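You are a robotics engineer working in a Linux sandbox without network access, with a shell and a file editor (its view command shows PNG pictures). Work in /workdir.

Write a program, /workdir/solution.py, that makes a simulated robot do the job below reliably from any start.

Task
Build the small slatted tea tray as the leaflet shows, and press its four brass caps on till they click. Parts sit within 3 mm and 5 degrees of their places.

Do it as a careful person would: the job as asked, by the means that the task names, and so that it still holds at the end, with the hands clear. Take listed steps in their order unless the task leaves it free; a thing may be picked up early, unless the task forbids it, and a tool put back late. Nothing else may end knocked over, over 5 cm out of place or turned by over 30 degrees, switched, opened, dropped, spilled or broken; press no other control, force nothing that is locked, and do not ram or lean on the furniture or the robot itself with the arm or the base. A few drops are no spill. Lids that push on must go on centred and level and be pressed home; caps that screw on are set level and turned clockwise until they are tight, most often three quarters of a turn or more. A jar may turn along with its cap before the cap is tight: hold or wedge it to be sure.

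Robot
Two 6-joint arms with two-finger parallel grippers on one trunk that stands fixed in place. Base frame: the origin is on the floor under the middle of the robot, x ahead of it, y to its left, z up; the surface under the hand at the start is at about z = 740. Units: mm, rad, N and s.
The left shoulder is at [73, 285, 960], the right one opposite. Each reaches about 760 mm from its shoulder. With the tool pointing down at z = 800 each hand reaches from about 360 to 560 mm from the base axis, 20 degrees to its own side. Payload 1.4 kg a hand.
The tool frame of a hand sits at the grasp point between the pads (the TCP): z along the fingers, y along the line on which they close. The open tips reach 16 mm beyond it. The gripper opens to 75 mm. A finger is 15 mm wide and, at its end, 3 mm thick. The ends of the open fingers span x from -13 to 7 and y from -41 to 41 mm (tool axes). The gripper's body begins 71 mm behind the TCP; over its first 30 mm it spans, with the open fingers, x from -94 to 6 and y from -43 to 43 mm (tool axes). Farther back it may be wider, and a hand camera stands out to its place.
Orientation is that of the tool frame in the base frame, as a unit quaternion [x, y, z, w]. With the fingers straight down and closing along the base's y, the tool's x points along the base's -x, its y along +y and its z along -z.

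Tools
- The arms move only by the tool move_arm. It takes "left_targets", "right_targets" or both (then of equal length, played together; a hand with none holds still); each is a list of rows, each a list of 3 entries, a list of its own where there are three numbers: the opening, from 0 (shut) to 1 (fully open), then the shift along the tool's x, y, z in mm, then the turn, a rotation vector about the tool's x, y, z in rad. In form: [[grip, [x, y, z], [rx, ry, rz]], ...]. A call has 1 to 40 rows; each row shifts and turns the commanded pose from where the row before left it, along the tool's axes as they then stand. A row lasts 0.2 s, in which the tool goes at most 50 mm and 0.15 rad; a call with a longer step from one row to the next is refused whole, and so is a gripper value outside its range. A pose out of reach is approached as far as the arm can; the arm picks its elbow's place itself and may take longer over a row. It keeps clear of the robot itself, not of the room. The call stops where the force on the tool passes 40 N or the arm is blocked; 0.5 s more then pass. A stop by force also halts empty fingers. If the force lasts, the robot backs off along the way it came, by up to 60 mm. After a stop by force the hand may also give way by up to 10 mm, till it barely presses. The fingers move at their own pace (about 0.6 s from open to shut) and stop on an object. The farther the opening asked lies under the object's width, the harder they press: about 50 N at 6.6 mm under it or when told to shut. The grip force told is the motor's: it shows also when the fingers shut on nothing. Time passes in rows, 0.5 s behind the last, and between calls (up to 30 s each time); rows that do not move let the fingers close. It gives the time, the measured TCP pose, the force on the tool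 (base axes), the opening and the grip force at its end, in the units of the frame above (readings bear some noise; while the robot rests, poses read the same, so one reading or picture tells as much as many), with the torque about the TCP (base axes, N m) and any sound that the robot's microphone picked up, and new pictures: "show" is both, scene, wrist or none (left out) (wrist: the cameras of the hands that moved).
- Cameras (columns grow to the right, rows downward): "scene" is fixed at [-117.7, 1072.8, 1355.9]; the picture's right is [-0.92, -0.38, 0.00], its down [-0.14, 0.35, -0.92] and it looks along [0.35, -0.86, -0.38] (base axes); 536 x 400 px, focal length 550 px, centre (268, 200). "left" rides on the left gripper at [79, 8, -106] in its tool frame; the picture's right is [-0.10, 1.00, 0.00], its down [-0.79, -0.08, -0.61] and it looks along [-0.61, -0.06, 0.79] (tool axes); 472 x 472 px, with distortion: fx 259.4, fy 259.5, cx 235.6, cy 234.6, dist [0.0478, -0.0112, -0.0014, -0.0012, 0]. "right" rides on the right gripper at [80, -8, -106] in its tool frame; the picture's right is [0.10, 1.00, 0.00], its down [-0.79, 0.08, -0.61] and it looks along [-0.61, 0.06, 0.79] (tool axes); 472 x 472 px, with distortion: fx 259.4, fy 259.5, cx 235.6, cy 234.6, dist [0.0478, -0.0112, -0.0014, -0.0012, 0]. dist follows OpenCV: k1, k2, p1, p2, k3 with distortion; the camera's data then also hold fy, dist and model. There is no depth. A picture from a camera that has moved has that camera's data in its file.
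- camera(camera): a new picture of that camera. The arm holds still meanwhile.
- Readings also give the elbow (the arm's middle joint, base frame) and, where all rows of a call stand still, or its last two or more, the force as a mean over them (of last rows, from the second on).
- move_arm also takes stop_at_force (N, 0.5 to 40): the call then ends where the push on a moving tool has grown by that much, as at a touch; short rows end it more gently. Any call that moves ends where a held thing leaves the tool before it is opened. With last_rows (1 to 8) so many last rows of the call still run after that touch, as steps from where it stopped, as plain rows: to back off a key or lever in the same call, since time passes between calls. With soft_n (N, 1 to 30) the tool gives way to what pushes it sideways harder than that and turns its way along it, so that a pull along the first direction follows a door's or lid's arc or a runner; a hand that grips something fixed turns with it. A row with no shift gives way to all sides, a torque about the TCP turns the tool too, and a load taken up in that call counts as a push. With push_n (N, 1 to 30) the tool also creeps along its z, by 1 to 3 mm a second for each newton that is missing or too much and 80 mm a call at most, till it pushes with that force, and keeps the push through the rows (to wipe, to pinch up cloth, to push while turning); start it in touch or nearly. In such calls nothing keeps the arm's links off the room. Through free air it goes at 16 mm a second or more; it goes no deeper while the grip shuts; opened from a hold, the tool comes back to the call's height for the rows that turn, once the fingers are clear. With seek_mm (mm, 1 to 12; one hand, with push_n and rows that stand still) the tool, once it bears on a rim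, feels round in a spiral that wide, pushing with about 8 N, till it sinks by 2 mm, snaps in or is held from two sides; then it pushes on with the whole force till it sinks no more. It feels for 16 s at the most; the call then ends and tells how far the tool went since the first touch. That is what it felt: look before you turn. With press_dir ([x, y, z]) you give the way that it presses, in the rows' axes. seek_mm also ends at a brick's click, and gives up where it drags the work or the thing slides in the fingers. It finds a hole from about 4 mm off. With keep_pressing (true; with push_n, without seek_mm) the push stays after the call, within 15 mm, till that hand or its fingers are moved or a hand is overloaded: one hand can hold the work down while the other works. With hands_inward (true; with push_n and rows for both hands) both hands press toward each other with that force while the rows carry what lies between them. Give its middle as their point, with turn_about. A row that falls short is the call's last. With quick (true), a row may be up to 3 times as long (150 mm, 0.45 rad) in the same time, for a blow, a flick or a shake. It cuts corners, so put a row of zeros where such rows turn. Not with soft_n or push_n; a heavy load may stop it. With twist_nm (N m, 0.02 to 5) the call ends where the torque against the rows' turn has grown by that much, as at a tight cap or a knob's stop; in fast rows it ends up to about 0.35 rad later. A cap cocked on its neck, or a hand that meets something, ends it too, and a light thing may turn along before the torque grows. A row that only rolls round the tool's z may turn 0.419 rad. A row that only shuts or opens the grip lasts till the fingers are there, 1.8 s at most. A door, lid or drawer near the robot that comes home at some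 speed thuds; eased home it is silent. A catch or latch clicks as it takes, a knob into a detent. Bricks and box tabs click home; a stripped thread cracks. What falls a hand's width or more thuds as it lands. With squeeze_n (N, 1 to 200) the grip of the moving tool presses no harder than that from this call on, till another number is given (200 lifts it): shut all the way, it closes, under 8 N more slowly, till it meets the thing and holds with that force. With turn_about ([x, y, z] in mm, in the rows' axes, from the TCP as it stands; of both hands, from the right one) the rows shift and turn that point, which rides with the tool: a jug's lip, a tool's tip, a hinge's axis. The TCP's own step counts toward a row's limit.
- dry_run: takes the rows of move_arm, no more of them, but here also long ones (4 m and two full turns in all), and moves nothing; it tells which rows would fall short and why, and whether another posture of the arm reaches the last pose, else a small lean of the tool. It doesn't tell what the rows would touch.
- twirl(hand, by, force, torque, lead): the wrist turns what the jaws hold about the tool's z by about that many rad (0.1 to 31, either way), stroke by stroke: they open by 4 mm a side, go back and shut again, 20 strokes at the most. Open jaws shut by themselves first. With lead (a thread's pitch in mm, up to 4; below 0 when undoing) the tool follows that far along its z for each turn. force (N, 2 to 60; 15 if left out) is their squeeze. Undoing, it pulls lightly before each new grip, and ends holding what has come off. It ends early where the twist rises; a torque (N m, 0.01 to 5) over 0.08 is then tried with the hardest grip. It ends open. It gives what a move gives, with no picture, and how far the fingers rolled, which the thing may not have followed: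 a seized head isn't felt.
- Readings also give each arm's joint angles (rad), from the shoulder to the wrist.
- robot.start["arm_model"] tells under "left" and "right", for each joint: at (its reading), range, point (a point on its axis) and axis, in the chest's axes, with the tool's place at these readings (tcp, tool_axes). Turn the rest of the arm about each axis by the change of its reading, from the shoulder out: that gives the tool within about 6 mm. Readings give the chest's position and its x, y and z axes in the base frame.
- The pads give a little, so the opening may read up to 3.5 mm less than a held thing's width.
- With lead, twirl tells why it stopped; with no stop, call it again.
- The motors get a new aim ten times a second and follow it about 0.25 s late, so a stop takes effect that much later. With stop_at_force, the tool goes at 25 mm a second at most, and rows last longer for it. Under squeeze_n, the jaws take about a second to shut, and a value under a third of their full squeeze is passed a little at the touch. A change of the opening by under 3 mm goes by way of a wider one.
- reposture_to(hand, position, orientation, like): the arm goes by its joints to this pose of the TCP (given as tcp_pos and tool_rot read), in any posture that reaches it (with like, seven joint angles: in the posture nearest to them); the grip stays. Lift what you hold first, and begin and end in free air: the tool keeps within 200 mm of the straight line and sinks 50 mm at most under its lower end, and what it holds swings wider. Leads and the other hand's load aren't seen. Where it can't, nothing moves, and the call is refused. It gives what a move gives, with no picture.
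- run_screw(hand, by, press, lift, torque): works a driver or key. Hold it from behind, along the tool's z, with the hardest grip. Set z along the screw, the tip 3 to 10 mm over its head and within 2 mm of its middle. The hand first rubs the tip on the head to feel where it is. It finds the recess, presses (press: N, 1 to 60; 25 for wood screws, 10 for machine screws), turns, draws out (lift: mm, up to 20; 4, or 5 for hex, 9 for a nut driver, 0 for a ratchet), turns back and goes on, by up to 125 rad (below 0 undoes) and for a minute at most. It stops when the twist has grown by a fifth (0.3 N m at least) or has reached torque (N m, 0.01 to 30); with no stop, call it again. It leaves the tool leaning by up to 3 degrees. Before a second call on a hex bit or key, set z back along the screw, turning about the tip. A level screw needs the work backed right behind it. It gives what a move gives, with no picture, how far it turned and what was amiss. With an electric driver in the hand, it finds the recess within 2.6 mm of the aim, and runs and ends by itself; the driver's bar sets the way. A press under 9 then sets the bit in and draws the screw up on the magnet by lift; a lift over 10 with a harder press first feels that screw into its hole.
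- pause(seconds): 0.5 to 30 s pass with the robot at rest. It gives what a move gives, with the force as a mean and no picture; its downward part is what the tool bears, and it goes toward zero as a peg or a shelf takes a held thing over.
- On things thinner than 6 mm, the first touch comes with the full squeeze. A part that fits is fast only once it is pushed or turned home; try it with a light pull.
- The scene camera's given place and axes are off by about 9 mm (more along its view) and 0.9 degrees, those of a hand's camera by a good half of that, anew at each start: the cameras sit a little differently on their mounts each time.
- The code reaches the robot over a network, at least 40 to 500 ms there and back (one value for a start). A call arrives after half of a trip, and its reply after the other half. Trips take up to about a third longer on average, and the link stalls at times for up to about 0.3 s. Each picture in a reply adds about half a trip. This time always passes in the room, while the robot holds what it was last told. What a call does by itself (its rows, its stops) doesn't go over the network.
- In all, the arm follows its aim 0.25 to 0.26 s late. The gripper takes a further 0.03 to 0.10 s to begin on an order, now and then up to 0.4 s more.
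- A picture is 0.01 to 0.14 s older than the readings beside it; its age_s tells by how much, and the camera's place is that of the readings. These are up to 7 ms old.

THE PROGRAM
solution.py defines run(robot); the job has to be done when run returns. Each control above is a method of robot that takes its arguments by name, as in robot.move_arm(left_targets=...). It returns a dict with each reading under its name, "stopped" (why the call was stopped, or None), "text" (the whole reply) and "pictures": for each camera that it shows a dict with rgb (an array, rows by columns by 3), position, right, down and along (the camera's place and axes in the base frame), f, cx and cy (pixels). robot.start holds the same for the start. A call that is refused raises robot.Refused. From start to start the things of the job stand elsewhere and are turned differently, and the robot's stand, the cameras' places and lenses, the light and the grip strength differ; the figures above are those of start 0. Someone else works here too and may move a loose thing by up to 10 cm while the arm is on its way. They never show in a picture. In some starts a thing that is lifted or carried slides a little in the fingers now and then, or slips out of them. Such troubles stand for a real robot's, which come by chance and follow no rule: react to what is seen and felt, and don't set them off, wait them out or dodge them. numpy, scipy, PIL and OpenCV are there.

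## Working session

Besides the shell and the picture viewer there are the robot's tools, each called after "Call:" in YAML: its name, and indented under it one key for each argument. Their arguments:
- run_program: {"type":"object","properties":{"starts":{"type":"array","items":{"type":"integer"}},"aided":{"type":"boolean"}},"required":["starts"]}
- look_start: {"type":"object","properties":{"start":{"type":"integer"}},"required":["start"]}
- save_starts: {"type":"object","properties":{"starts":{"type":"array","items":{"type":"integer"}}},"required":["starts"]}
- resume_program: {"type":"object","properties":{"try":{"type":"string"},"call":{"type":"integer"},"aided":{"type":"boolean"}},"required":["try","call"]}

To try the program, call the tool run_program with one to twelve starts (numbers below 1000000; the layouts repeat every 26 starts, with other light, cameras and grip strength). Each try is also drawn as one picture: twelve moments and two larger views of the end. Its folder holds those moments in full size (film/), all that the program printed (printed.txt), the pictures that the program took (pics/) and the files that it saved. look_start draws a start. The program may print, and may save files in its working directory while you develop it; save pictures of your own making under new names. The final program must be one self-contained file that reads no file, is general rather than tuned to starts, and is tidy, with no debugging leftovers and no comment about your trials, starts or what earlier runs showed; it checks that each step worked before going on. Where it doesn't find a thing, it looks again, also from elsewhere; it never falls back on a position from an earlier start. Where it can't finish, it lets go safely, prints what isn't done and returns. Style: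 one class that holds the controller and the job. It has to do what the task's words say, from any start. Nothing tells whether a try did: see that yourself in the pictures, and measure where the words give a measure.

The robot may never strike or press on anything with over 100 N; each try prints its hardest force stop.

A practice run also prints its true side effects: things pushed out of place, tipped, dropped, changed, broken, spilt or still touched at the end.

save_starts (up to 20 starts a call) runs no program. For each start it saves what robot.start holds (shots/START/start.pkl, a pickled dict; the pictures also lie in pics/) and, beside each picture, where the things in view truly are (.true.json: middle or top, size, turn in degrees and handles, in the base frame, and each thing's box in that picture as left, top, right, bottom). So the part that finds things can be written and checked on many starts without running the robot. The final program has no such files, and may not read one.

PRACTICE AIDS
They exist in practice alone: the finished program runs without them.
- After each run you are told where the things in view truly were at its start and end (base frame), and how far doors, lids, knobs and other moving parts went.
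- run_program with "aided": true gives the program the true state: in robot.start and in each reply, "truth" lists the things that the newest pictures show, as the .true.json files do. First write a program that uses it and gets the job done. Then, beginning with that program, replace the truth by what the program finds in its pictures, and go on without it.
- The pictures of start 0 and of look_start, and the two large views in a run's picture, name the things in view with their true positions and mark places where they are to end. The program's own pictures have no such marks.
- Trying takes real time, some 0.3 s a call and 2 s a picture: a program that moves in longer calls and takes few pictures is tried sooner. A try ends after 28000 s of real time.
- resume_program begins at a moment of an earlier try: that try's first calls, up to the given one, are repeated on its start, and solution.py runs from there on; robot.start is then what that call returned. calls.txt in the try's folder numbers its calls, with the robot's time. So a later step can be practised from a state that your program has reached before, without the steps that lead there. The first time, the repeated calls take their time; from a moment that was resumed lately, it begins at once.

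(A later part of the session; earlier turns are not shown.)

```bash
cd /workdir && cat src/b_shapes.py src/d_grips.py
```

```text
# ---------------------------------------------------------------- shapes

# A shape is a table of short pieces of edge and some boxes that hide what lies behind them. A piece holds
# its bevel's axis (0:3), its direction (3:6), its outward direction (6:9), half the angle through which the
# surface turns there (9), the bevel's radius (10) and its length (11).
ROUND = np.pi / 2


def edge(start, end, outward, spread=np.pi / 4, bevel=0.6, spacing=5.0):
    start, end, outward = np.asarray(start, float), np.asarray(end, float), unit(np.asarray(outward, float))
    length = np.linalg.norm(end - start)
    count = max(1, int(length / spacing))
    points = start + np.outer((np.arange(count) + 0.5) / count, end - start)
    if spread < ROUND:
        points -= outward * bevel / np.cos(spread)
    rest = np.r_[(end - start) / length, outward, spread, bevel, length / count]
    return np.c_[points, np.tile(rest, (count, 1))]


def face(corners, normal, **style):
    """The edges round a flat face; its corners run counter-clockwise about the normal, those of a hole clockwise."""
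    corners = np.asarray(corners, float)
    return np.vstack([edge(a, b, normal + unit(np.cross(b - a, normal)), **style)
                      for a, b in zip(corners, np.roll(corners, -1, 0))])


def prism(corners, depth, **style):
    """The edges of the solid that lies behind a face by the vector depth."""
    corners, normal = np.asarray(corners, float), -unit(np.asarray(depth, float))
    pieces = [face(corners, normal, **style), face(corners[::-1] + depth, -normal, **style)]
    sides = unit(np.cross(np.roll(corners, -1, 0) - corners, normal))
    for corner, before, after in zip(corners, np.roll(sides, 1, 0), sides):
        turn = np.arctan2(np.cross(before, after) @ normal, before @ after)
        if turn > 0.1:
            pieces.append(edge(corner, corner + depth, before + after, turn / 2, **style))
    return np.vstack(pieces)


def rectangle(half_x, half_y, z):
    return np.array([[half_x, half_y, z], [-half_x, half_y, z], [-half_x, -half_y, z], [half_x, -half_y, z]])


def circle(x, y, z, radius, count=12):
    angles = np.arange(count) * 2 * np.pi / count
    return [x, y, z] + radius / np.cos(np.pi / count) * np.c_[np.cos(angles), np.sin(angles), 0 * angles]


def rounded_rectangle(half_x, half_y, z, radius):
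    angles = np.linspace(0, np.pi / 2, 4) + np.arange(4)[:, None] * np.pi / 2
    arcs = radius * np.stack([np.cos(angles), np.sin(angles), 0 * angles], -1)
    return (rectangle(half_x - radius, half_y - radius, z)[:, None] + arcs).reshape(-1, 3)


def shank(x, y, low, high, radius):
    return np.vstack([edge((x, y, low), (x, y, high), way, ROUND, radius, 2.5) for way in (X + 0.1 * Y, -X - 0.1 * Y)])


def lathe(profile, count=16):
    """The rings of a solid turned about z; its profile (radius, height) runs counter-clockwise round the material."""
    profile = np.asarray(profile, float)
    normals = unit(np.diff(profile, axis=0)[:, ::-1] * (1, -1))
    pieces = []
    for (radius, z), before, after in zip(profile[1:], normals, normals[1:]):
        corners, (out, up) = circle(0, 0, z, radius, count), unit(before + after)
        pieces += [edge(a, b, unit((a + b) * (1, 1, 0)) * out + Z * up, np.arccos(before @ after) / 2, 0.1)
                   for a, b in zip(corners, np.roll(corners, -1, 0))]
    return np.vstack(pieces)


def box(x, y, z):
    return np.sort(np.array([x, y, z], float), 1).T


def box_corners(bounds):
    return np.array(np.meshgrid(*bounds.T)).reshape(3, -1).T


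def make_shape(colour, pieces, boxes, axis=0 * Z, vivid=0.9):
    """A shape may be round about an axis; vivid is how much of its colour a picture shows along its outline."""
    return Record(colour=colour, pieces=np.vstack(pieces), boxes=np.reshape(boxes, (-1, 2, 3)), axis=axis, vivid=vivid)


def moved(shape, motion):
    """A shape after a motion that turns by right angles only."""
    pieces, matrix = shape.pieces.copy(), motion[:3, :3]
    pieces[:, :9] = np.c_[apply(motion, pieces[:, :3]), pieces[:, 3:6] @ matrix.T, pieces[:, 6:9] @ matrix.T]
    return make_shape(shape.colour, [pieces], np.sort(apply(motion, shape.boxes), 1), matrix @ shape.axis, shape.vivid)


SIGNS = [(1, 1), (-1, 1), (-1, -1), (1, -1)]
RIM_HEIGHT, PIN_HEIGHT, PIN_X, PIN_Y, POCKET_X, SLAT_PITCH = 46.0, 66.0, 107.0, 52.0, 60.0, 21.0


def frame_shape():
    side = [(100, 64), (65.5, 64), (65.5, 70), (54.5, 70), (54.5, 64), (-54.5, 64), (-54.5, 70), (-65.5, 70),
            (-65.5, 64), (-100, 64)]
    opening = np.c_[np.r_[side, -np.array(side)], np.full(20, RIM_HEIGHT)]
    pieces = [face(outline, normal, bevel=0.35, spacing=7.0) for outline, normal in (
        (rectangle(114, 76, RIM_HEIGHT), Z), (rectangle(114, 76, 24)[::-1], -Z), (rectangle(112, 73.8, 5.5)[::-1], -Z))]
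    pieces.append(face(opening[::-1], Z, bevel=0.35))
    boxes = [box((-111.5, 111.5), (-73.5, 73.5), (6.5, 24))]
    for sign in (1, -1):
        boxes += [box((100 * sign, 114 * sign), (-76, 76), (24, RIM_HEIGHT)),
                  box((-114, 114), (70 * sign, 76 * sign), (24, RIM_HEIGHT))]
        boxes += [box(span, (64 * sign, 70 * sign), (24, RIM_HEIGHT)) for span in ((-100, -66), (-54, 54), (66, 100))]
    for a, b in SIGNS:
        pieces += [edge((114 * a, 76 * b, 24), (114 * a, 76 * b, RIM_HEIGHT), (a, b, 0), bevel=2.5, spacing=7.0),
                   shank(PIN_X * a, PIN_Y * b, RIM_HEIGHT + 2, PIN_HEIGHT - 1.2, 2.9),
                   face(circle(PIN_X * a, PIN_Y * b, PIN_HEIGHT, 2.9, 6), Z, bevel=1.3)]
        boxes.append(box((PIN_X * a - 2.3, PIN_X * a + 2.3), (PIN_Y * b - 2.3, PIN_Y * b + 2.3), (24, PIN_HEIGHT - 1)))
    return make_shape('red', pieces, boxes, vivid=0.75)


def finger_shape(width):
    front = [(5.94, 2.68, 13.57), (6.17, 7.46, -14.1), (6.1, 23.0, -51.4)]
    back = [(5.01, 0.19, 14.3), (-8.42, -0.19, 11.41), (-60.0, 2.65, -47.8)]
    pieces = []
    for sign in (1, -1):
        outer, inner = [(np.array(line) + Y * width / 2) * (1, sign, 1) for line in (front, back)]
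        pieces += [edge(a, b, Y * sign, ROUND, 0.0, 3.0) for a, b in zip(outer, outer[1:])]
        pieces.append(edge(inner[0], outer[0], Z + X, ROUND, 0.0, 1.2))
        if width > 30:
            pieces += [edge(a, b, -Y * sign, ROUND, 0.0, 4.0) for a, b in zip(inner, inner[1:])]
    return make_shape('black', pieces, [])


def pan_shape():
    rim = rounded_rectangle(98.5, 62.5, 14.5, 8)
    boxes = [box((-25, 25), (-6, 6), (0, 23)), box((-96, 96), (-60, 60), (0.5, 6))]
    for sign in (1, -1):
        boxes += [box((-93, 93), (59 * sign, 62 * sign), (0.5, 14)), box((95 * sign, 98 * sign), (-57, 57), (0.5, 14))]
    return make_shape('black', [face(rim, Z, spacing=8.0), face(rim[::-1] - 14.5 * Z, -Z, spacing=8.0),
                                prism(rectangle(24.8, 5.8, 23), -Z * 18, spacing=3.0)], boxes)


def bearer_shape():
    profile, boxes = [(-69.5, 0), (69.5, 0)], [box((-69.5, 69.5), (-5, 5), (0, 9))]
    notches = (2.5 - np.arange(6)) * SLAT_PITCH
    for high, low in zip(np.r_[69.5, notches - 7.5], np.r_[notches + 7.5, -69.5]):
        profile += [(high, 9), (high, 16.5), (high - 1.5, 18), (low + 1.5, 18), (low, 16.5), (low, 9)]
        boxes.append(box((low + 0.3, high - 0.3), (-5, 5), (0, 17.3)))
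    corners = np.insert(np.array(profile[:2] + profile[3:-1]), 1, -5, axis=1)
    return make_shape('tan', [prism(corners, Y * 10, bevel=0.2, spacing=2.0)], boxes)


def rail_shape():
    holes = [face(circle(x, 0, 12, 3.45, 10)[::-1], Z, bevel=0.2) for x in (PIN_Y, -PIN_Y)]
    return make_shape('red', [prism(rectangle(76, 12, 12), -Z * 12, bevel=0.75, spacing=4.0)] + holes,
                      [box((-76, 76), (-12, 12), (0, 12))])


def slat_shape():
    return make_shape('red', [prism(rectangle(99, 7, 14), -Z * 14, bevel=0.8, spacing=4.0)],
                      [box((-99, 99), (-7, 7), (0, 14))])


def cap_shape():
    profile = [(3.75, 5), (3.75, 0), (6.9, 0), (8, 1.1), (8, 10.2), (6.2, 12.6), (3.5, 13.55), (0, 14)]
    return make_shape('brass', [lathe(profile), shank(0, 0, 1.1, 10.2, 8.0)], [box((-5.5, 5.5), (-5.5, 5.5), (0.5, 12.5))],
                      Z, 0.55)


SHAPES = {'frame': frame_shape(), 'pan': pan_shape(), 'bearer': bearer_shape(), 'slat': slat_shape(),
          'rail': rail_shape(), 'cap': cap_shape()}
SIZES = {'frame': (228, 152, 46), 'pan': (197, 125, 23), 'bearer': (139, 10, 18), 'slat': (198, 14, 14),
         'rail': (152, 24, 12), 'cap': (16, 16, 14),
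         'fallen bearer': (139, 18, 10), 'fallen cap': (14, 16, 16), 'upturned cap': (16, 16, 14)}
BOARD = (330, 230, 8)

# A part that lies the wrong way counts as a kind of its own. A quarter turn makes it the next kind, which is given
# here with its pose in the axes of the former.
TURNED = {'fallen bearer': ('bearer', pose((0, -9, 5), rotation(-X * ROUND))),
          'fallen cap': ('cap', pose((-7, 0, 8), rotation(Y * ROUND))),
          'upturned cap': ('fallen cap', pose((-8, 0, 7), rotation(Y * ROUND)))}
for lie, (righted, quarter_turn) in TURNED.items():
    SHAPES[lie] = moved(SHAPES[righted], quarter_turn)


# ---------------------------------------------------------------- grips and seats

TABLE, FULL_OPENING = 740.0, 75.0
STAND_FRONT, STAND_TOP = 165.0, 865.0
PAD = np.array([0.0, 0.0, 9.0])
LEANS = np.radians(np.arange(-36, 43, 6))
SIDES = np.radians([0, -8, 8, -16, 16, -24, 24, -32, 32, -40, 40, -48, 48])

# Where the pads may take a part: x, y, the turn of the tool, the width there, the tips' height, and a price.
HOLDS = {'frame': [(x, y, 0, 12, 30, 0) for x in (-30, 0, 30) for y in (-70, 70)]
         + [(x, 0, ROUND, 14, 30, 0.5) for x in (-107, 107)],
         'pan': [(0, 0, 0, 12, 8, 0), (0, 0, ROUND, 50, 8, 0.3)],
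         'bearer': [(0, 0, 0, 10, 5, 0), (-21, 0, 0, 10, 5, 0.2), (-42, 0, 0, 10, 5, 1), (21, 0, 0, 10, 5, 2),
                    (-60, 0, 0, 10, 4, 8)],
         'slat': [(-25, 0, 0, 14, 7, 0), (-40, 0, 0, 14, 7, 0.5), (-75, 0, 0, 14, 7, 2.5), (0, 0, 0, 14, 7, 1.5),
                  (35, 0, 0, 14, 7, 4)],
         'rail': [(0, 0, 0, 24, 3, 0), (-20, 0, 0, 24, 3, 0.4), (20, 0, 0, 24, 3, 1)],
         'cap': [(0, 0, 0, 16, 4.8, 0)],
         'fallen bearer': [(0, 7, ROUND, 6, 1.5, 0), (0, 7, -ROUND, 6, 1.5, 0)]
         + [(x, 0, turn, 18, 2, 0) for x in (-40, 0, 40) for turn in (0, np.pi)],
         'fallen cap': [(2, 0, 0, 16, 2, 0), (2, 0, np.pi, 16, 2, 0)],
         'upturned cap': [(0, 0, 0, 16, 3, 0)]}


def hand_points(opening):
    """Points on the finger tips, and on the rest of the hand, in the tool's axes."""
    tips = [(5, 1.5, 14.3), (-8.4, 1.5, 11.4), (6, 5, 0), (-18, 3, 0)]
    fingers = [(6, 7.5, -14), (-30, 5, -14), (6, 16, -36), (-22, 13, -36), (-49, 10, -36), (6, 27, -61), (-32, 24, -61),
               (-70, 20, -61)]
    tips, fingers = [np.vstack([(np.array(points) + Y * opening / 2) * (1, sign, 1) for sign in (1, -1)])
                     for points in (tips, fingers)]
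    body = [(x, y, -71) for x in (6, -27, -61, -94) for y in (-50, -17, 17, 50)]
    camera = [(x, y, z) for x, z in ((50, -100), (96, -93), (110, -111)) for y in (-30, 0, 30)]
    return tips, np.vstack([fingers, body, camera])


def gripping_pose(x, y, turn, width, tip_height, lean, side):
    """The tool's pose in the axes of a part. With a lean to the side the part rolls into the closing pads."""
    attitude = rotation(rotation(Z * turn)[:, 0] * side) @ tool_attitude(turn, lean)
    lowest = (hand_points(opening_for(width, side))[0] @ attitude.T)[:, 2].min()
    height = max(tip_height - 16 * abs(np.sin(side)), 1.5) - lowest
    pad = attitude @ PAD
    inward = rotation(Z * turn)[:, 1] * np.tan(side) * (tip_height + 4 - height - pad[2])
    return pose(np.r_[(np.array([x, y, 0]) - pad + inward)[:2], height], attitude)


def opening_for(width, side=0.0):
    return width + 14 - 2 * abs(np.sin(side))


def grips_of(kind):
    """All grips on a kind of part. Their tool poses are indexed by grip, lean to the side, and turn of the part.

    A part that lies the wrong way is turned with a grip that leans far one way now, and the other way afterwards.
    """
    count = 24 if SHAPES[kind].axis[2] ** 2 > 0.5 else 1 if kind in TURNED else 2
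    turns = np.array([flat_pose(0, 0, 0, yaw) for yaw in np.arange(count) * 2 * np.pi / count])
    sides = SIDES[:1] if kind in ('frame', 'pan') else SIDES
    holds = [(hold, lean) for hold in HOLDS[kind] for lean in LEANS]
    tools = np.array([[turns @ gripping_pose(*hold[:5], lean, side) for side in sides] for hold, lean in holds])
    grips = Record(tools=tools, turns=turns, sides=sides, widths=np.array([hold[3] for hold, _ in holds], float),
                   prices=np.array([hold[5] + ((lean - 0.05) / 0.4) ** 2 for hold, lean in holds]))
    if kind in TURNED:
        after = (inverse(TURNED[kind][1]) @ tools[:, 0, 0])[:, 2, :3]
        lean = np.arctan2(-after[:, 0], -after[:, 2])
        excess = np.maximum(lean - LEANS[-1], LEANS[0] - lean)
        grips.turning = np.where((excess < 0.35) & (np.abs(after[:, 1]) < 0.1), (excess / 0.15) ** 2, np.inf)
    return grips


GRIPS = {kind: grips_of(kind) for kind in HOLDS}


def make_seats():
    """The places of the parts in the frame, in the leaflet's order; entry is how far above its seat a part goes in.

    The outer slats come first: between the wall and a neighbour there is no room to open the fingers.
    """
    seats = [('pan', 0, 0, 7.5, 0, 38.5)]
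    seats += [('bearer', x, 0, 23, ROUND, 23) for x in (POCKET_X, -POCKET_X)]
    seats += [('slat', 0, y, 32, 0, 14) for y in np.array([-2.5, 2.5, -1.5, 1.5, -0.5, 0.5]) * SLAT_PITCH]
    seats += [('rail', x, 0, RIM_HEIGHT, ROUND, 20) for x in (PIN_X, -PIN_X)]
    seats += [('cap', PIN_X * a, PIN_Y * b, RIM_HEIGHT + 12, 0, 8) for a, b in SIGNS]
    return [Record(kind=kind, place=flat_pose(x, y, z, yaw), entry=entry, filled=False)
            for kind, x, y, z, yaw, entry in seats]


def tray_shape(seats):
    """The frame with the parts that are in it."""
    bare = SHAPES['frame']
    shapes = [bare] + [moved(SHAPES[seat.kind], seat.place) for seat in seats if seat.filled]
    return make_shape(bare.colour, [shape.pieces for shape in shapes if shape.colour == bare.colour],
                      np.vstack([shape.boxes for shape in shapes]), vivid=bare.vivid)


# The ways in which a part seen from afar may turn out to lie, each with a turn about the vertical.
LIES = {'cap': [('cap', 0), ('upturned cap', 0)] + [('fallen cap', yaw) for yaw in np.arange(12) * np.pi / 6],
        'bearer': [('bearer', 0), ('fallen bearer', 0), ('fallen bearer', np.pi)]}


def plain_kind(kind):
    return kind.split()[-1]


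# How a part is felt into its seat, stage by stage. One bottom corner, the toe, leads. A stage gives the toe's offset
# from the seat's mouth (along, across, up), the part's roll and pitch in degrees, the force that the toe is to exert
# (along, across, up) and that of the other end (across, up). A tilted part has room to spare in a tight opening.
STIR = [(x, y, -2, 0, 0, 0, 0, -0.4, 0, -0.4) for x, y in ((0, 0), (2.5, 0), (0, 2.5), (-3, 0), (0, -2.5), (2.5, 0), (0, 0))]
ENTRIES = {'pan': STIR + [(0, 0, -12, 0, 0, 0, 0, -0.5, 0, -0.5)],
           'bearer': [(-2.7, -3, -4.6, 20, 4, 0, 0, 0, 0, 0),
                      (-2.7, -3, -4.6, 20, 4, 0, 0, -0.7, 0, 0),
                      (1.5, -2.5, -4.6, 20, 4, 0, 0, -0.7, 0, 0),
                      (1.5, -2.5, -4.6, 20, 3, 1.7, 0, -0.7, 0, 0),
                      (1.5, -2.5, -4.6, 20, 0, 1.7, 0, -0.7, 0, -0.7),
                      (0.5, -0.5, -4.6, 20, 0, 0.7, 2.2, -0.8, 0.5, -0.8),
                      (0, -0.5, -4.6, 17, 0, 0.3, 0.7, -0.8, 2.4, -0.8),
                      (0, 0, -5, 12, 0, 0, 2, -0.8, 1, -0.8),
                      (0, 0, -5.5, 7, 0, 0, 1, -0.8, 2.2, -0.8),
                      (0, 0, -7, 0, 0, 0, 1.2, -1, 1.2, -1),
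                      (0, 0, -11, 0, 0, 0, 0, -0.7, 0, -0.7)],
           'slat': [(-3.5, 0, -4.5, 0, 3, 0, 0, 0, 0, 0),
                    (1, 0, -4.5, 0, 2.5, 0.8, 0, 0, 0, 0),
                    (1, 0, -5, 0, 0, 0.8, 0, -0.3, 0, -0.3),
                    (0, 0, -8, 0, 0, 0, 0, -0.4, 0, -0.4),
                    (0, 2.5, -9, 0, 0, 0, 0.3, -0.4, 0.3, -0.4),
                    (0, -2.5, -10, 0, 0, 0, -0.3, -0.4, -0.3, -0.4),
                    (0, 0, -14, 0, 0, 0, 0, -0.8, 0, -0.8)],
           'rail': STIR + [(0, 0, -11, 0, 0, 0, 0, -0.7, 0, -0.7)],
           'cap': STIR + [(0, 0, -4, 0, 0, 0, 0, -0.8, 0, -0.8)]}
ENTERED = {'pan': 7.0, 'bearer': 5.5, 'slat': 10.5, 'rail': 5.5, 'cap': 2.0}
AIMS = [(0, 0), (0, 0), (1.8, 0), (-1.8, 0), (0, 1.4), (0, -1.4), (3.3, 0), (-3.3, 0)]


def corners_of(kind):
    length, width, height = SIZES[kind]
    return np.vstack([rectangle(length / 2, width / 2, z) for z in (0, height)])


def outline_of(kind):
    corners = corners_of(kind)
    return np.vstack([np.linspace(a, b, 9) for a, b in zip(corners[:4], corners[[1, 2, 3, 0]])])


def levelled(place):
    return flat_pose(*place[:3, 3], heading(place))


def grasping_pose(place, tool):
    """The tool's pose for a grip on a part that may lie aslant: level, at the part's height there."""
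    level = levelled(place)
    return raised(level @ tool, apply(place, tool[:3, 3] * (1, 1, 0))[2] - level[2, 3])


def squared(hold, kind):
    """How a part that lay so in the tool's axes sits once the pads have closed on it."""
    height = SIZES[kind][2]
    middle, across = apply(hold, Z * height / 2), hold[1, :3]
    if len(GRIPS[kind].turns) > 2:
        hold = hold @ flat_pose(0, 0, 0, np.arctan2(-across[0], across[1]))
    axis = hold[:3, np.abs(hold[1, :2]).argmax()]
    axis = axis * np.sign(axis[1])
    matrix = rotation(unit(np.cross(axis, Y)) * np.arccos(min(axis[1], 1))) @ hold[:3, :3]
    return pose(middle * (1, 0, 1) - matrix[:, 2] * height / 2, matrix)


def turned_about(point, turn):
    return pose(point, rotation(turn)) @ pose(-point)


def relief(ground, things):
    """How high everything on the table stands: as it is, and broadened for sparse points to be checked against."""
    fine = (TABLE + np.maximum(ground.boards * BOARD[2], ground.rise)).astype(np.float32)
    fine[:, :max(0, int((STAND_FRONT - ground.low[0]) / CELL))] = STAND_TOP
    for thing in things:
        for bounds in thing.shape.boxes:
            corners = apply(thing.place, box_corners(bounds))
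            outline = cv2.convexHull(np.round((corners[:, :2] - ground.low) / CELL).astype(np.int32))
            top = cv2.fillConvexPoly(np.zeros_like(fine), outline, float(corners[:, 2].max()))
            np.maximum(fine, top, out=fine)
    return Record(low=ground.low, fine=fine, broad=cv2.dilate(fine, disc(20)))


def clearance(heights, layer, tools, points):
    """How far the lowest of some points that ride with the tool stays above a layer of the relief."""
    moved = np.swapaxes(tools[..., :3, :3] @ points.T + tools[..., :3, 3:], -1, -2)
    return (moved[..., 2] - cells(heights, layer, moved)).min(-1)


def level_spots(ground, taken, kind, random, count=120):
    """Some places where a part would lie flat, on the table or on a board, clear of the cells that are taken."""
    length, width, _ = SIZES[kind]
    x, y, yaw = random.uniform((STAND_FRONT + 40, -450, -np.pi), (580, 450, np.pi), (6000, 3)).T[..., None]
    along, across = np.reshape(np.meshgrid(*[np.linspace(-size / 2, size / 2, int(size / 12) + 2)
                                             for size in (length, width)]), (2, -1))
    points = np.stack([x + along * np.cos(yaw) - across * np.sin(yaw), y + along * np.sin(yaw) + across * np.cos(yaw)], -1)
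    boards = cv2.blur(ground.boards.astype(np.float32), (11, 11))
    under = cells(ground, boards, points)
    level = (under.min(1) > 0.99) | (under.max(1) < 0.01)
    free = ~cells(ground, cv2.dilate(taken.astype(np.uint8), disc(36)), points).any(1)
    return np.array([flat_pose(x[index, 0], y[index, 0], TABLE + BOARD[2] * under[index, 0], yaw[index, 0])
                     for index in np.flatnonzero(level & free)[:count]]).reshape(-1, 4, 4)


def sliding_ways(ground, start, random, count=40):
    """Some ways to slide the frame to the robot's front past the boards, each with the least gap on it."""
    length, width, _ = SIZES['frame']
    walls = (ground.boards | ground.other | ~ground.table) & ~covered(ground, start, length + 4, width + 4)
    room, outline = cv2.distanceTransform((~walls).astype(np.uint8), cv2.DIST_L2, 3) * CELL, outline_of('frame')
    ways = []
    for x, y, turn in random.uniform((360, -90, -0.7), (490, 90, 0.7), (6000, 3)):
        goal = flat_pose(x, y, start[2, 3], heading(start) + turn)
        if len(ways) < count and cells(ground, room, apply(goal, outline)).min() > 0:
            way = between(start, goal, 7)
            ways.append((way, min(cells(ground, room, apply(place, outline)).min() for place in way[1:])))
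            ways = [(way, gap) for way, gap in ways if gap > 0]
    return ways
```

```bash
cd /workdir && cat src/c_vision.py
```

```text
# ---------------------------------------------------------------- pictures

IMAGE = ('image', 0)


def project(lens, points):
    depth = np.maximum(points[..., 2], 1.0)
    x, y = points[..., 0] / depth, points[..., 1] / depth
    k1, k2, p1, p2, k3 = lens.dist
    square = np.minimum(x * x + y * y, 2.5)
    gain = 1 + square * (k1 + square * (k2 + square * k3))
    return np.stack([lens.fx * (x * gain + 2 * p1 * x * y + p2 * (square + 2 * x * x)) + lens.cx,
                     lens.fy * (y * gain + p1 * (square + 2 * y * y) + 2 * p2 * x * y) + lens.cy], -1)


def rays(lens, pixels):
    matrix = np.array([[lens.fx, 0, lens.cx], [0, lens.fy, lens.cy], [0, 0, 1]])
    flat = cv2.undistortPoints(np.asarray(pixels, np.float64).reshape(-1, 1, 2), matrix, lens.dist).reshape(-1, 2)
    return np.c_[flat, np.ones(len(flat))]


def sample(image, pixels):
    """The image's values at an array of pixel positions with two leading axes."""
    pixels = pixels.astype(np.float32)
    return cv2.remap(image, pixels[..., 0], pixels[..., 1], cv2.INTER_LINEAR, borderMode=cv2.BORDER_REPLICATE)


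def ramp(values, low, high):
    return np.clip((values - low) / (high - low), 0, 1)


def blurred(image, sigma):
    return cv2.GaussianBlur(image, (0, 0), sigma)


def balanced(rgb):
    """The picture without its colour cast; the gripper's grey body, always in view, is the reference."""
    rows, columns = rgb.shape[:2]
    grey = rgb[int(rows * 0.81):int(rows * 0.91), int(columns * 0.38):int(columns * 0.62)].reshape(-1, 3).mean(0) + 2
    return (rgb * np.clip(grey[1] / grey, 0.8, 1.25)).astype(np.float32)


def colour_maps(image):
    """For each colour of the work, how far each pixel is of it (0 to 1); brightness counts against the table's."""
    red, green, blue = np.log(blurred(image, 0.6) + 6).transpose(2, 0, 1)
    warm, yellow = red - green, green - blue
    table = ramp(warm, -0.03, -0.08) * ramp(yellow, 0.0, 0.05)
    bare = green[table > 0.9]
    lit = green - (np.percentile(bare, 60) if len(bare) > 3000 else np.median(green[-60:-30, 190:280]) + 0.8)
    reddish = ramp(warm - 0.2 * yellow, 0.08, 0.26) * ramp(warm, 0.15, 0.32)
    neutral = ramp(np.hypot(warm, yellow), 0.14, 0.07)
    return {'red': reddish, 'green': table,
            'tan': ramp(yellow, 0.14, 0.26) * ramp(warm, -0.02, 0.06) * ramp(warm - 0.2 * yellow, 0.26, 0.16),
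            'brass': ramp(yellow, 0.35, 0.6) * ramp(warm, -0.02, 0.05) * ramp(warm - 0.2 * yellow, 0.2, 0.1),
            'pale': neutral * ramp(lit, -0.5, -0.3),
            'black': neutral * ramp(lit, -0.1, -0.3)}


def edge_maps(image):
    """Edge strength (0 to 1) across each of eight directions."""
    smooth = np.sqrt(blurred(image, 0.8) + 8)
    across, down = cv2.Sobel(smooth, cv2.CV_32F, 1, 0), cv2.Sobel(smooth, cv2.CV_32F, 0, 1)
    xx, yy, xy = [cv2.transform(product, np.ones((1, 3))) for product in (across * across, down * down, across * down)]
    angles = np.arange(8) * np.pi / 8
    strengths = [cv2.sqrt(np.abs(xx * float(c * c) + yy * float(s * s) + xy * float(2 * c * s)))
                 for c, s in zip(np.cos(angles), np.sin(angles))]
    strengths = [np.maximum(strength - strengths[index - 4], 0) for index, strength in enumerate(strengths)]
    return [strength / (strength + 3) for strength in strengths]


def gripper_mask(lens, size, mount, width, margin):
    """True where the hand does not hide the room."""
    mask = np.ones(size, np.uint8)
    tip = [(6, 0, 14.3), (6, 2.7, 13.6), (-8.4, 0, 11.6)]
    knee = [(6.2, 0, -14), (6.2, 7.5, -14), (-30.5, 1, -14), (-30.5, 6, -14)]
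    base = [(6.1, 1, -62), (6.1, 27.5, -62), (-72, 3, -62), (-72, 20, -62)]
    solids = [(np.array(a + b) + Y * width / 2) * (1, sign, 1) for a, b in ((tip, knee), (knee, base)) for sign in (1, -1)]
    for solid in solids:
        pixels = project(lens, apply(inverse(mount), solid))
        cv2.fillConvexPoly(mask, cv2.convexHull(np.round(pixels).astype(np.int32)), 0)
    mask[int(project(lens, apply(inverse(mount), (6, 0, -56)))[1]):] = 0
    return cv2.erode(mask, np.ones((2 * margin + 1,) * 2, np.uint8), borderValue=0) > 0


def picture_layers(view, key):
    """A view's balanced image, or its colour or edge maps blurred to a scale; they are made when first needed."""
    if key not in view.layers:
        name, scale = key
        if scale:
            sharp = picture_layers(view, (name, 0))
            view.layers[key] = np.array([blurred(layer, scale) for layer in sharp]) if name == 'edges' else blurred(sharp, scale)
        elif name == 'image':
            view.layers[key] = balanced(view.rgb)
        elif name == 'edges':
            view.layers[key] = edge_maps(picture_layers(view, IMAGE))
        else:
            view.layers.update({(colour, 0): layer for colour, layer in colour_maps(picture_layers(view, IMAGE)).items()})
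    return view.layers[key]


def hidden(points, eye, boxes):
    """Which points have one of the boxes between them and the eye."""
    if not len(boxes):
        return np.zeros(len(points), bool)
    towards = eye - points
    towards = np.where(np.abs(towards) < 1e-6, 1e-6, towards)
    cuts = (boxes[None] - points[:, None, None]) / towards[:, None, None]
    enter, leave = cuts.min(2).max(2), cuts.max(2).min(2)
    return ((enter < leave) & (leave > 0) & (enter < 1)).any(1)


def visible_edges(view, shape, place, blockers=()):
    """The pieces of a shape that a view shows when the shape lies at place (camera axes).

    Blockers are other things, as pairs of their place in the shape's axes and their boxes.
    """
    pieces, eye = shape.pieces, inverse(place)[:3, 3]
    along, outward, spread = pieces[:, 3:6], pieces[:, 6:9], pieces[:, 9]
    sideways = unit(np.cross(along, eye - pieces[:, :3]))
    sideways *= np.where(np.sum(sideways * outward, 1) < 0, -1, 1)[:, None]
    outline = np.sum(sideways * outward, 1) >= np.cos(spread) - 1e-9
    crease = ~outline & (np.sum((eye - pieces[:, :3]) * outward, 1) > 0) & (spread > 0.6)
    bulge = np.where(outline[:, None], sideways, outward)
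    points = pieces[:, :3] + bulge * pieces[:, 10:11]
    probes = points + bulge * 0.8
    inside = apply(place, points)
    pixels = project(view.lens, inside)
    rows, columns = view.free.shape
    keep = (outline | crease) & (inside[:, 2] > 25) & (np.abs(inside[:, :2]).max(1) < 1.3 * inside[:, 2])
    keep &= view.free[np.clip(pixels[:, 1], 0, rows - 1).astype(int), np.clip(pixels[:, 0], 0, columns - 1).astype(int)]
    keep[keep] = ~hidden(probes[keep], eye, shape.boxes)
    for where, boxes in blockers:
        back = inverse(where)
        keep[keep] = ~hidden(apply(back, probes[keep]), apply(back, eye), boxes)
    points, pixels, inside = points[keep], pixels[keep], inside[keep]
    shifts = np.stack([project(view.lens, inside + 0.1 * axis) - pixels for axis in place[:3, :3].T], -1) * 10
    tangent = np.einsum('nij,nj->ni', shifts, along[keep])
    normal = unit(tangent[:, ::-1] * (1, -1))
    normal *= np.where(np.einsum('ni,nij,nj->n', normal, shifts, sideways[keep]) < 0, -1, 1)[:, None]
    weight = np.minimum(np.linalg.norm(tangent, axis=1) * pieces[keep, 11] / 4, 1) * np.where(outline[keep], 1, 0.3)
    return Record(pixels=pixels, normal=normal, outline=outline[keep], weight=weight, points=points,
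                  motion=np.concatenate([shifts, np.cross(points[:, None], shifts)], -1))


def match_scores(view, shape, edges, steps, scale):
    """How well the edges, moved by each of the steps, lie on the picture's edges and colour borders."""
    rows, columns = view.free.shape
    moved = steps.astype(np.float32) @ edges.motion.transpose(2, 1, 0).reshape(6, -1).astype(np.float32)
    x, y = np.split(moved + edges.pixels.T.ravel().astype(np.float32), 2, 1)
    direction = np.round(np.arctan2(edges.normal[:, 1], edges.normal[:, 0]) * 8 / np.pi).astype(int) % 8
    stack = picture_layers(view, ('edges', scale)).reshape(-1, columns)
    found = cv2.remap(stack, x, np.clip(y, 0, rows - 1) + (direction * rows).astype(np.float32), cv2.INTER_NEAREST)
    scores = found @ edges.weight.astype(np.float32)
    colour = picture_layers(view, (shape.colour, scale))
    dx, dy = (edges.normal.T * (1 + scale)).astype(np.float32)
    inner, outer = [cv2.remap(colour, x + sign * dx, y + sign * dy, cv2.INTER_NEAREST, borderMode=cv2.BORDER_REPLICATE)
                    for sign in (-1, 1)]
    return (scores + (inner - 0.7 * outer) @ (edges.weight * edges.outline).astype(np.float32)) / edges.weight.sum()


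def search(view, shape, place, doubt, blockers, seed):
    """The best match among many poses drawn from the doubt (a covariance of steps in the shape's axes)."""
    random = np.random.default_rng(seed)
    root = np.linalg.cholesky(doubt)
    edges = visible_edges(view, shape, place, blockers)
    if len(edges.weight) < 6:
        return place
    edges = Record(**{name: values[::len(values) // 400 + 1] for name, values in vars(edges).items()})
    across = np.einsum('ni,nij->nj', edges.normal, edges.motion) @ root
    _, sizes, axes = np.linalg.svd(across * np.sqrt(edges.weight / edges.weight.sum())[:, None], full_matrices=False)
    basis = axes @ root.T
    crowd = np.zeros((1, 6))
    scales = [scale for scale in (6.0, 3.0, 1.6) if scale < sizes[0] * 0.8] + [0.8]
    for number, scale in enumerate(scales + [0.8]):
        fine = 0.5 if number == len(scales) else 1.0
        spread = np.full(6, 1.3) if number == 0 else np.minimum(fine * 0.6 * scale / np.maximum(sizes, 1e-6), 0.5)
        count = 4000 if number == 0 else 1500
        crowd = np.r_[crowd, crowd[random.integers(len(crowd), size=count)] + random.normal(size=(count, 6)) * spread]
        scores = match_scores(view, shape, edges, crowd @ basis, scale) - 0.003 * np.sum(crowd ** 2, 1)
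        crowd = crowd[np.argsort(-scores)[:30]]
    return place @ from_step(crowd[0] @ basis)


def edge_offsets(view, edges, reach):
    """For each piece, how far out the nearest clear edge of the picture lies (px), and how clear it is."""
    spots = np.arange(-reach - 1.5, reach + 1.51, 0.5)
    tangent = edges.normal[:, ::-1] * (1, -1)
    line = edges.pixels[:, None] + spots[None, :, None] * edges.normal[:, None]
    profile = sum(sample(picture_layers(view, IMAGE), line + shift * tangent[:, None]) for shift in (-1.2, 0, 1.2)) / 3
    profile = (profile[:, 2:] + 2 * profile[:, 1:-1] + profile[:, :-2]) / 4
    slope = np.linalg.norm(profile[:, 2:] - profile[:, :-2], axis=2)
    spots, middle = spots[3:-3], slope[:, 1:-1]
    peaks = (middle >= slope[:, 2:]) & (middle > slope[:, :-2])
    merit = np.where(peaks, middle * np.exp(-0.5 * (spots / (0.6 * reach)) ** 2), 0)
    best, index = merit.argmax(1), np.arange(len(merit))
    before, at, after = slope[index, best], slope[index, best + 1], slope[index, best + 2]
    offsets = spots[best] + 0.25 * np.clip((before - after) / np.minimum(before - 2 * at + after, -1e-6), -1, 1)
    return offsets, np.where(merit.max(1) > 0, ramp(at, 2.5, 10), 0)


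def refine(view, shape, place, guess, doubt, blockers):
    """Draws the shape's edges onto those of the picture; gives its place, the doubt left and the match's merit."""
    prior = np.linalg.inv(doubt)
    knowledge = np.zeros((6, 6))
    for reach in (3.0, 2.5, 2.0, 1.5, 1.5):
        edges = visible_edges(view, shape, place, blockers)
        if len(edges.weight) < 6:
            return Record(place=guess, doubt=doubt, knowledge=0 * knowledge, seen=0.0, support=0.0, colour=0.0, merit=0.0)
        offsets, clear = edge_offsets(view, edges, reach)
        across = np.einsum('ni,nij->nj', edges.normal, edges.motion)
        strayed, step = to_step(inverse(guess) @ place), np.zeros(6)
        for tolerance in (reach, reach / 2, reach / 3):
            left = offsets - across @ step
            weight = edges.weight * clear / (1 + (left / tolerance) ** 2) ** 2 / 0.5 ** 2
            knowledge = across.T @ (across * weight[:, None])
            step = np.linalg.solve(knowledge + prior, across.T @ (weight * offsets) - prior @ strayed)
        place = place @ from_step(step)
    outline = edges.weight * edges.outline
    share = outline / max(outline.sum(), 1)
    colour = share @ sample(picture_layers(view, (shape.colour, 0)), (edges.pixels - 1.8 * edges.normal)[None])[0]
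    support = share @ (clear * (np.abs(left) < 0.8))
    return Record(place=place, doubt=np.linalg.inv(knowledge + prior), knowledge=knowledge, seen=outline.sum(),
                  support=support, colour=colour, merit=(2 * support + min(colour / shape.vivid, 1)) / 3)


def fit(view, shape, guess, doubts, blockers=()):
    """Finds a shape near a guess, both in the camera's axes. A poor match is searched for again under the next doubt."""
    telling = np.r_[1, 1, 1, 1 - np.abs(shape.axis)]
    best, bar = None, -1
    for number, doubt in enumerate(doubts):
        doubt, found = doubt * np.outer(telling, telling) + 1e-9 * np.eye(6), Record(place=guess)
        for seed, share in enumerate((1, 0.2)):
            place = search(view, shape, found.place, doubt * share, blockers, 2 * number + seed)
            found = refine(view, shape, place, guess, doubt, blockers)
            if found.merit - 0.06 * number > bar:
                best, bar = found, found.merit - 0.06 * number
            if best.merit > 0.9:
                return best
    return best


def silhouette(view, thing):
    """The pixels that a thing takes up in a view."""
    points = apply(inverse(view.camera) @ thing.place, np.vstack([thing.shape.pieces[:, :3], *map(box_corners, thing.shape.boxes)]))
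    pixels = project(view.lens, points[np.abs(points[:, :2]).max(1) < 1.4 * points[:, 2]])
    mask = np.zeros(view.free.shape, np.uint8)
    if len(pixels):
        cv2.fillConvexPoly(mask, cv2.convexHull(np.round(pixels).astype(np.int32)), 1)
    return cv2.dilate(mask, np.ones((5, 5), np.uint8)) > 0


def dome_shown(view, place):
    """How much of a cap's dome, if one were at this place, shows as brass (0 to 1)."""
    ring = apply(inverse(view.camera) @ place, circle(0, 0, 13.1, 4.5, 16))
    shown = picture_layers(view, ('brass', 0)) * view.free
    return sample(shown, project(view.lens, ring)[None]).mean() * (np.abs(ring[:, :2]).max() < ring[0, 2])


def evidence(view, kind, place):
    """How much a view speaks for a thing lying so: its edges must be there, and a cap's hole must be dark."""
    shape = SHAPES[kind]
    edges = visible_edges(view, shape, place)
    if len(edges.weight) < 6:
        return 0.0
    offsets, clear = edge_offsets(view, edges, 1.5)
    total = (edges.weight / np.where(edges.outline, 1, 0.3)) @ (clear * np.exp(-2 * offsets ** 2) - 0.5)
    while kind in TURNED:
        kind, place = TURNED[kind][0], place @ TURNED[kind][1]
    facing = place[:3, 2] @ unit(place[:3, 3])
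    if kind == 'cap' and facing > 0.3:
        rings = apply(place, [circle(0, 0, 0, radius) for radius in (2.0, 6.0)])
        hole, rim = np.log(sample(picture_layers(view, IMAGE), project(view.lens, rings))[..., 0] + 8)
        total += 12 * facing * (min(np.percentile(rim, 30) - np.median(hole), 1) - 0.35)
    return total


def doubt_of(shift, turn):
    """A covariance of steps from spreads in mm and in degrees."""
    return np.diag(np.r_[np.broadcast_to(shift, 3), np.radians(np.broadcast_to(turn, 3))] ** 2)


def loose_doubt(kind):
    """How well the place of a loose part is known before a close look."""
    return doubt_of((5, 4, 3), (1.5, 2, min(520 / SIZES[kind][0], 12)))


def make_thing(kind, place):
    return Record(kind=kind, place=place, shape=SHAPES[kind], doubt=loose_doubt(kind), score=0.0, moves=0, sure=False)


def carry(motion):
    """The matrix that turns a small step in the inner axes of a motion into one in its outer axes."""
    matrix, (x, y, z) = motion[:3, :3], motion[:3, 3]
    return np.block([[matrix, np.array([[0, -z, y], [z, 0, -x], [-y, x, 0]]) @ matrix], [np.zeros((3, 3)), matrix]])


def carried(doubt, motion):
    matrix = carry(motion)
    return matrix @ doubt @ matrix.T


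# ---------------------------------------------------------------- maps of the table

CELL = 2.0
COLOURS = ('red', 'green', 'tan', 'brass', 'pale', 'black')


def table_map(views, height, low, high):
    """The colour maps of several views, laid onto a level plane and averaged; near, steep views count most."""
    x, y = np.meshgrid(np.arange(low[0], high[0], CELL), np.arange(low[1], high[1], CELL))
    points = np.stack([x, y, np.full_like(x, height)], -1).astype(np.float32)
    sums = {colour: np.zeros(x.shape, np.float32) for colour in COLOURS}
    total = np.zeros(x.shape, np.float32)
    for view in views:
        inside = apply(inverse(view.camera).astype(np.float32), points)
        pixels = project(view.lens, inside)
        weight = sample(view.free.astype(np.float32), pixels) * (np.abs(inside[..., :2]).max(-1) < 1.3 * inside[..., 2])
        distance = np.linalg.norm(inside, axis=-1)
        weight *= ((view.camera[2, 3] - height) / distance) ** 4 * (300 / distance) ** 2
        total += weight
        layers = colour_maps(balanced(view.rgb))
        for colour in COLOURS:
            sums[colour] += weight * sample(layers[colour], pixels)
    return Record(low=np.array(low, float), seen=total > 1e-3,
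                  layers={colour: layer / np.maximum(total, 1e-3) for colour, layer in sums.items()})


def footprint(length, width, yaw, reach):
    """A turned rectangle as a kernel that reaches so many mm from its middle."""
    x, y = np.meshgrid(*[np.arange(-int(reach / CELL), int(reach / CELL) + 1) * CELL] * 2)
    along, across = x * np.cos(yaw) + y * np.sin(yaw), y * np.cos(yaw) - x * np.sin(yaw)
    return (ramp(length / 2 - np.abs(along), -CELL / 2, CELL / 2)
            * ramp(width / 2 - np.abs(across), -CELL / 2, CELL / 2)).astype(np.float32)


def patch_kernel(length, width, border, yaw):
    """Rewards a layer inside a rectangle and punishes it round about."""
    reach = np.hypot(length, width) / 2 + border
    inner = footprint(length, width, yaw, reach)
    sides = footprint(length, width + 2 * border, yaw, reach) - footprint(length, width + border, yaw, reach)
    ends = footprint(length + 2 * border, width, yaw, reach) - footprint(length + border, width, yaw, reach)
    return inner / inner.sum() - 0.7 * sides / sides.sum() - 0.3 * ends / ends.sum()


def covered(ground, place, length, width):
    """The cells of a map under a rectangle."""
    mask = np.zeros(ground.seen.shape, np.uint8)
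    corners = (apply(place, rectangle(length / 2, width / 2, 0))[:, :2] - ground.low) / CELL
    cv2.fillConvexPoly(mask, np.round(corners).astype(np.int32), 1)
    return mask > 0


def find_patches(ground, layer, length, width, border, count):
    """The places (x, y, yaw) where a layer best shows a rectangle of this size, the best first."""
    turns = 1 if length == width else 36 if 50 < width < 200 else 60
    best, best_yaw = np.full(layer.shape, -1, np.float32), np.zeros(layer.shape)
    for yaw in np.arange(turns) * np.pi / turns:
        score = cv2.filter2D(layer.astype(np.float32), -1, patch_kernel(length, width, border, yaw), borderType=cv2.BORDER_CONSTANT)
        best_yaw[score > best] = yaw
        best = np.maximum(best, score)
    patches = []
    while len(patches) < count and best.max() > 0.2:
        index = np.unravel_index(best.argmax(), best.shape)
        x, y = ground.low + CELL * np.array(index[::-1])
        patches.append((x, y, best_yaw[index]))
        best[covered(ground, flat_pose(x, y, 0, best_yaw[index]), 1.7 * length + 6, 1.7 * width + 4)] = -1
    return patches


def disc(diameter):
    return cv2.getStructuringElement(cv2.MORPH_ELLIPSE, (int(diameter / CELL) | 1,) * 2)


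def table_top(ground):
    green = cv2.morphologyEx((ground.layers['green'] > 0.6).astype(np.uint8), cv2.MORPH_OPEN, disc(14))
    return cv2.fillConvexPoly(np.zeros_like(green), cv2.convexHull(cv2.findNonZero(green)), 1) > 0


def lay_of_land(ground, known):
    """Adds to a map where the boards are, and how high the things that are no parts may rise.

    Such things, like the leaflet, are taken to lean back from the robot.
    """
    ground.boards = np.zeros_like(ground.table)
    boardlike = (0.6 - 0.6 * ground.layers['green'] + 0.4 * ground.layers['pale']) * ground.table
    for x, y, yaw in find_patches(ground, boardlike, *BOARD[:2], 20, 2):
        ground.boards |= covered(ground, flat_pose(x, y, 0, yaw), *BOARD[:2])
    other = ground.table & ground.seen & (ground.layers['green'] < 0.5) & (cv2.dilate(ground.boards.astype(np.uint8), disc(20)) == 0)
    for thing in known:
        length, width, height = SIZES[thing.kind]
        other &= ~covered(ground, thing.place, length + height, width + height)
    ground.other = cv2.morphologyEx(other.astype(np.uint8), cv2.MORPH_OPEN, disc(70)) > 0
    ground.rise = np.minimum(np.cumsum(cv2.dilate(ground.other.astype(np.uint8), disc(24)), 1) * CELL * 2.2, 290)


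def blocked_cells(ground, known):
    """Where nothing may be put down even when the known things are gone."""
    coloured = sum(ground.layers[colour] for colour in ('red', 'tan', 'brass')) > 0.5
    for thing in known:
        length, width, height = SIZES[thing.kind]
        coloured &= ~covered(ground, thing.place, length + height + 8, width + height + 8)
    return coloured | ground.other | (ground.rise > 0) | ~ground.table | ~ground.seen


def ends_shown(ground, part):
    """How clearly a red bar ends where it should (0 to 1); that tells a rail from a piece of a slat."""
    ends = np.outer(SIZES[part.kind][0] / 2 + np.array([-16, -10, 10, 16]), X)
    return min(cells(ground, ground.layers['red'], apply(part.place, ends * sign)) @ (0.5, 0.5, -0.5, -0.5) for sign in (1, -1))


def best_views(views, kind, place):
    """The views that show a part, those first that show all of it from near and steeply."""
    length, _, height = SIZES[kind]
    line = apply(place, np.linspace((-length / 2, 0, height / 2), (length / 2, 0, height / 2), 9))

    def merit(view):
        inside = apply(inverse(view.camera), line)
        shown = sample(view.free.astype(np.float32), project(view.lens, inside)[None])[0] > 0.5
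        shown &= (inside[:, 2] > 40) & (np.abs(inside[:, :2]).max(1) < 1.3 * inside[:, 2])
        return shown.mean() ** 2 * (1 + shown[::8].sum()) * (view.camera[2, 3] - place[2, 3]) / (inside[4] @ inside[4])

    return sorted([view for view in views if merit(view) > 0], key=merit, reverse=True)


def overlap(first, second):
    """Whether much of one part's middle line lies within the other, so that they cannot both be there."""
    def share(one, other):
        line = np.outer(np.linspace(-0.5, 0.5, 11) * SIZES[one.kind][0], X)
        inside = np.abs(apply(inverse(other.place) @ one.place, line)[:, :2]) < np.array(SIZES[other.kind][:2]) / 2 + 3
        return inside.all(1).mean()

    return max(share(first, second), share(second, first)) > 0.3


def cells(ground, layer, points):
    """A layer's values under some points."""
    index = np.round((points[..., :2] - ground.low) / CELL).astype(int)
    return layer[np.clip(index[..., 1], 0, layer.shape[0] - 1), np.clip(index[..., 0], 0, layer.shape[1] - 1)]


# ---------------------------------------------------------------- calibration

# The errors of one hand: six joint offsets, a step from the camera's given place to its true one, and a shift
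# and a tilt of the arm's root. Offsets in the wrist are taken to turn the tool at rest without shifting it.
HAND_SPREAD = np.r_[0.008, 0.008, 0.008, 0.05, 0.03, 0.05, 4, 4, 6, np.radians([0.6] * 3), 2.5, 2.5, 2, 0.007, 0.005]
WRIST_SHIFT = np.array([[-240.0, 0, 0], [0, 166.0, -44.0], [44.0, 0, 0]])
UNKNOWNS = len(HAND_SPREAD)
MODEL_DOUBT = doubt_of(0.8, 0.2)


def true_root(hand, errors):
    return pose(hand.root + errors[12:15] - WRIST_SHIFT @ errors[3:6], rotation((*errors[15:17], 0)))


def tool_pose(hand, joints, errors=None):
    errors = hand.errors if errors is None else errors
    return true_root(hand, errors) @ forward(np.zeros(3), joints + errors[:6])


def joints_for(hand, tools):
    return solve(np.zeros(3), inverse(true_root(hand, hand.errors)) @ tools) - hand.errors[:6]


def mount_pose(hand, errors=None):
    return hand.given_mount @ from_step((hand.errors if errors is None else errors)[6:12])


def camera_pose(hand, joints, errors=None):
    return tool_pose(hand, joints, errors) @ mount_pose(hand, errors)


def slopes(function, values):
    """A function's value and its derivatives."""
    value = function(values)
    return value, np.stack([(function(values + 1e-5 * step) - value) / 1e-5 for step in np.eye(len(values))], 1)


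def weigh(knowledge, doubt):
    """What is left of a fit's knowledge when a further doubt is added."""
    return knowledge @ np.linalg.inv(np.eye(6) + doubt @ knowledge)


def expected_place(sighting, unknowns):
    """Where the camera should see the tool or the frame, given its hand's errors and the frame's x, y, z, yaw."""
    if sighting.stay is None:
        return inverse(mount_pose(sighting.hand, unknowns))
    return inverse(camera_pose(sighting.hand, sighting.joints, unknowns)) @ flat_pose(*unknowns[UNKNOWNS:])


def unknowns_of(sighting):
    """Which of all unknowns (each hand's errors, the table's height, x, y, yaw of each stay) a sighting tells of."""
    own = np.arange(UNKNOWNS) + UNKNOWNS * sighting.hand.number
    if sighting.stay is None:
        return own
    first = 2 * UNKNOWNS + 1 + 3 * sighting.stay
    return np.r_[own, first, first + 1, 2 * UNKNOWNS, first + 2]


def adjust(sightings, values, middle, spread):
    """Fits all unknowns to sightings of the fingers and of the frame; gives them and their covariance."""
    for round_ in range(3):
        normal, pull = np.diag(spread ** -2.0), (middle - values) / spread ** 2
        for sighting in sightings:
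            index, back = unknowns_of(sighting), inverse(sighting.place)
            off, matrix = slopes(lambda unknowns: to_step(back @ expected_place(sighting, unknowns)), values[index])
            sighting.misfit = off @ sighting.knowledge @ off
            weighted = matrix.T @ sighting.knowledge / (1 + (sighting.misfit / 30 if round_ else 0))
            normal[np.ix_(index, index)] += weighted @ matrix
            pull[index] -= weighted @ off
        values = values + np.linalg.solve(normal, pull)
    return values, np.linalg.inv(normal)
```

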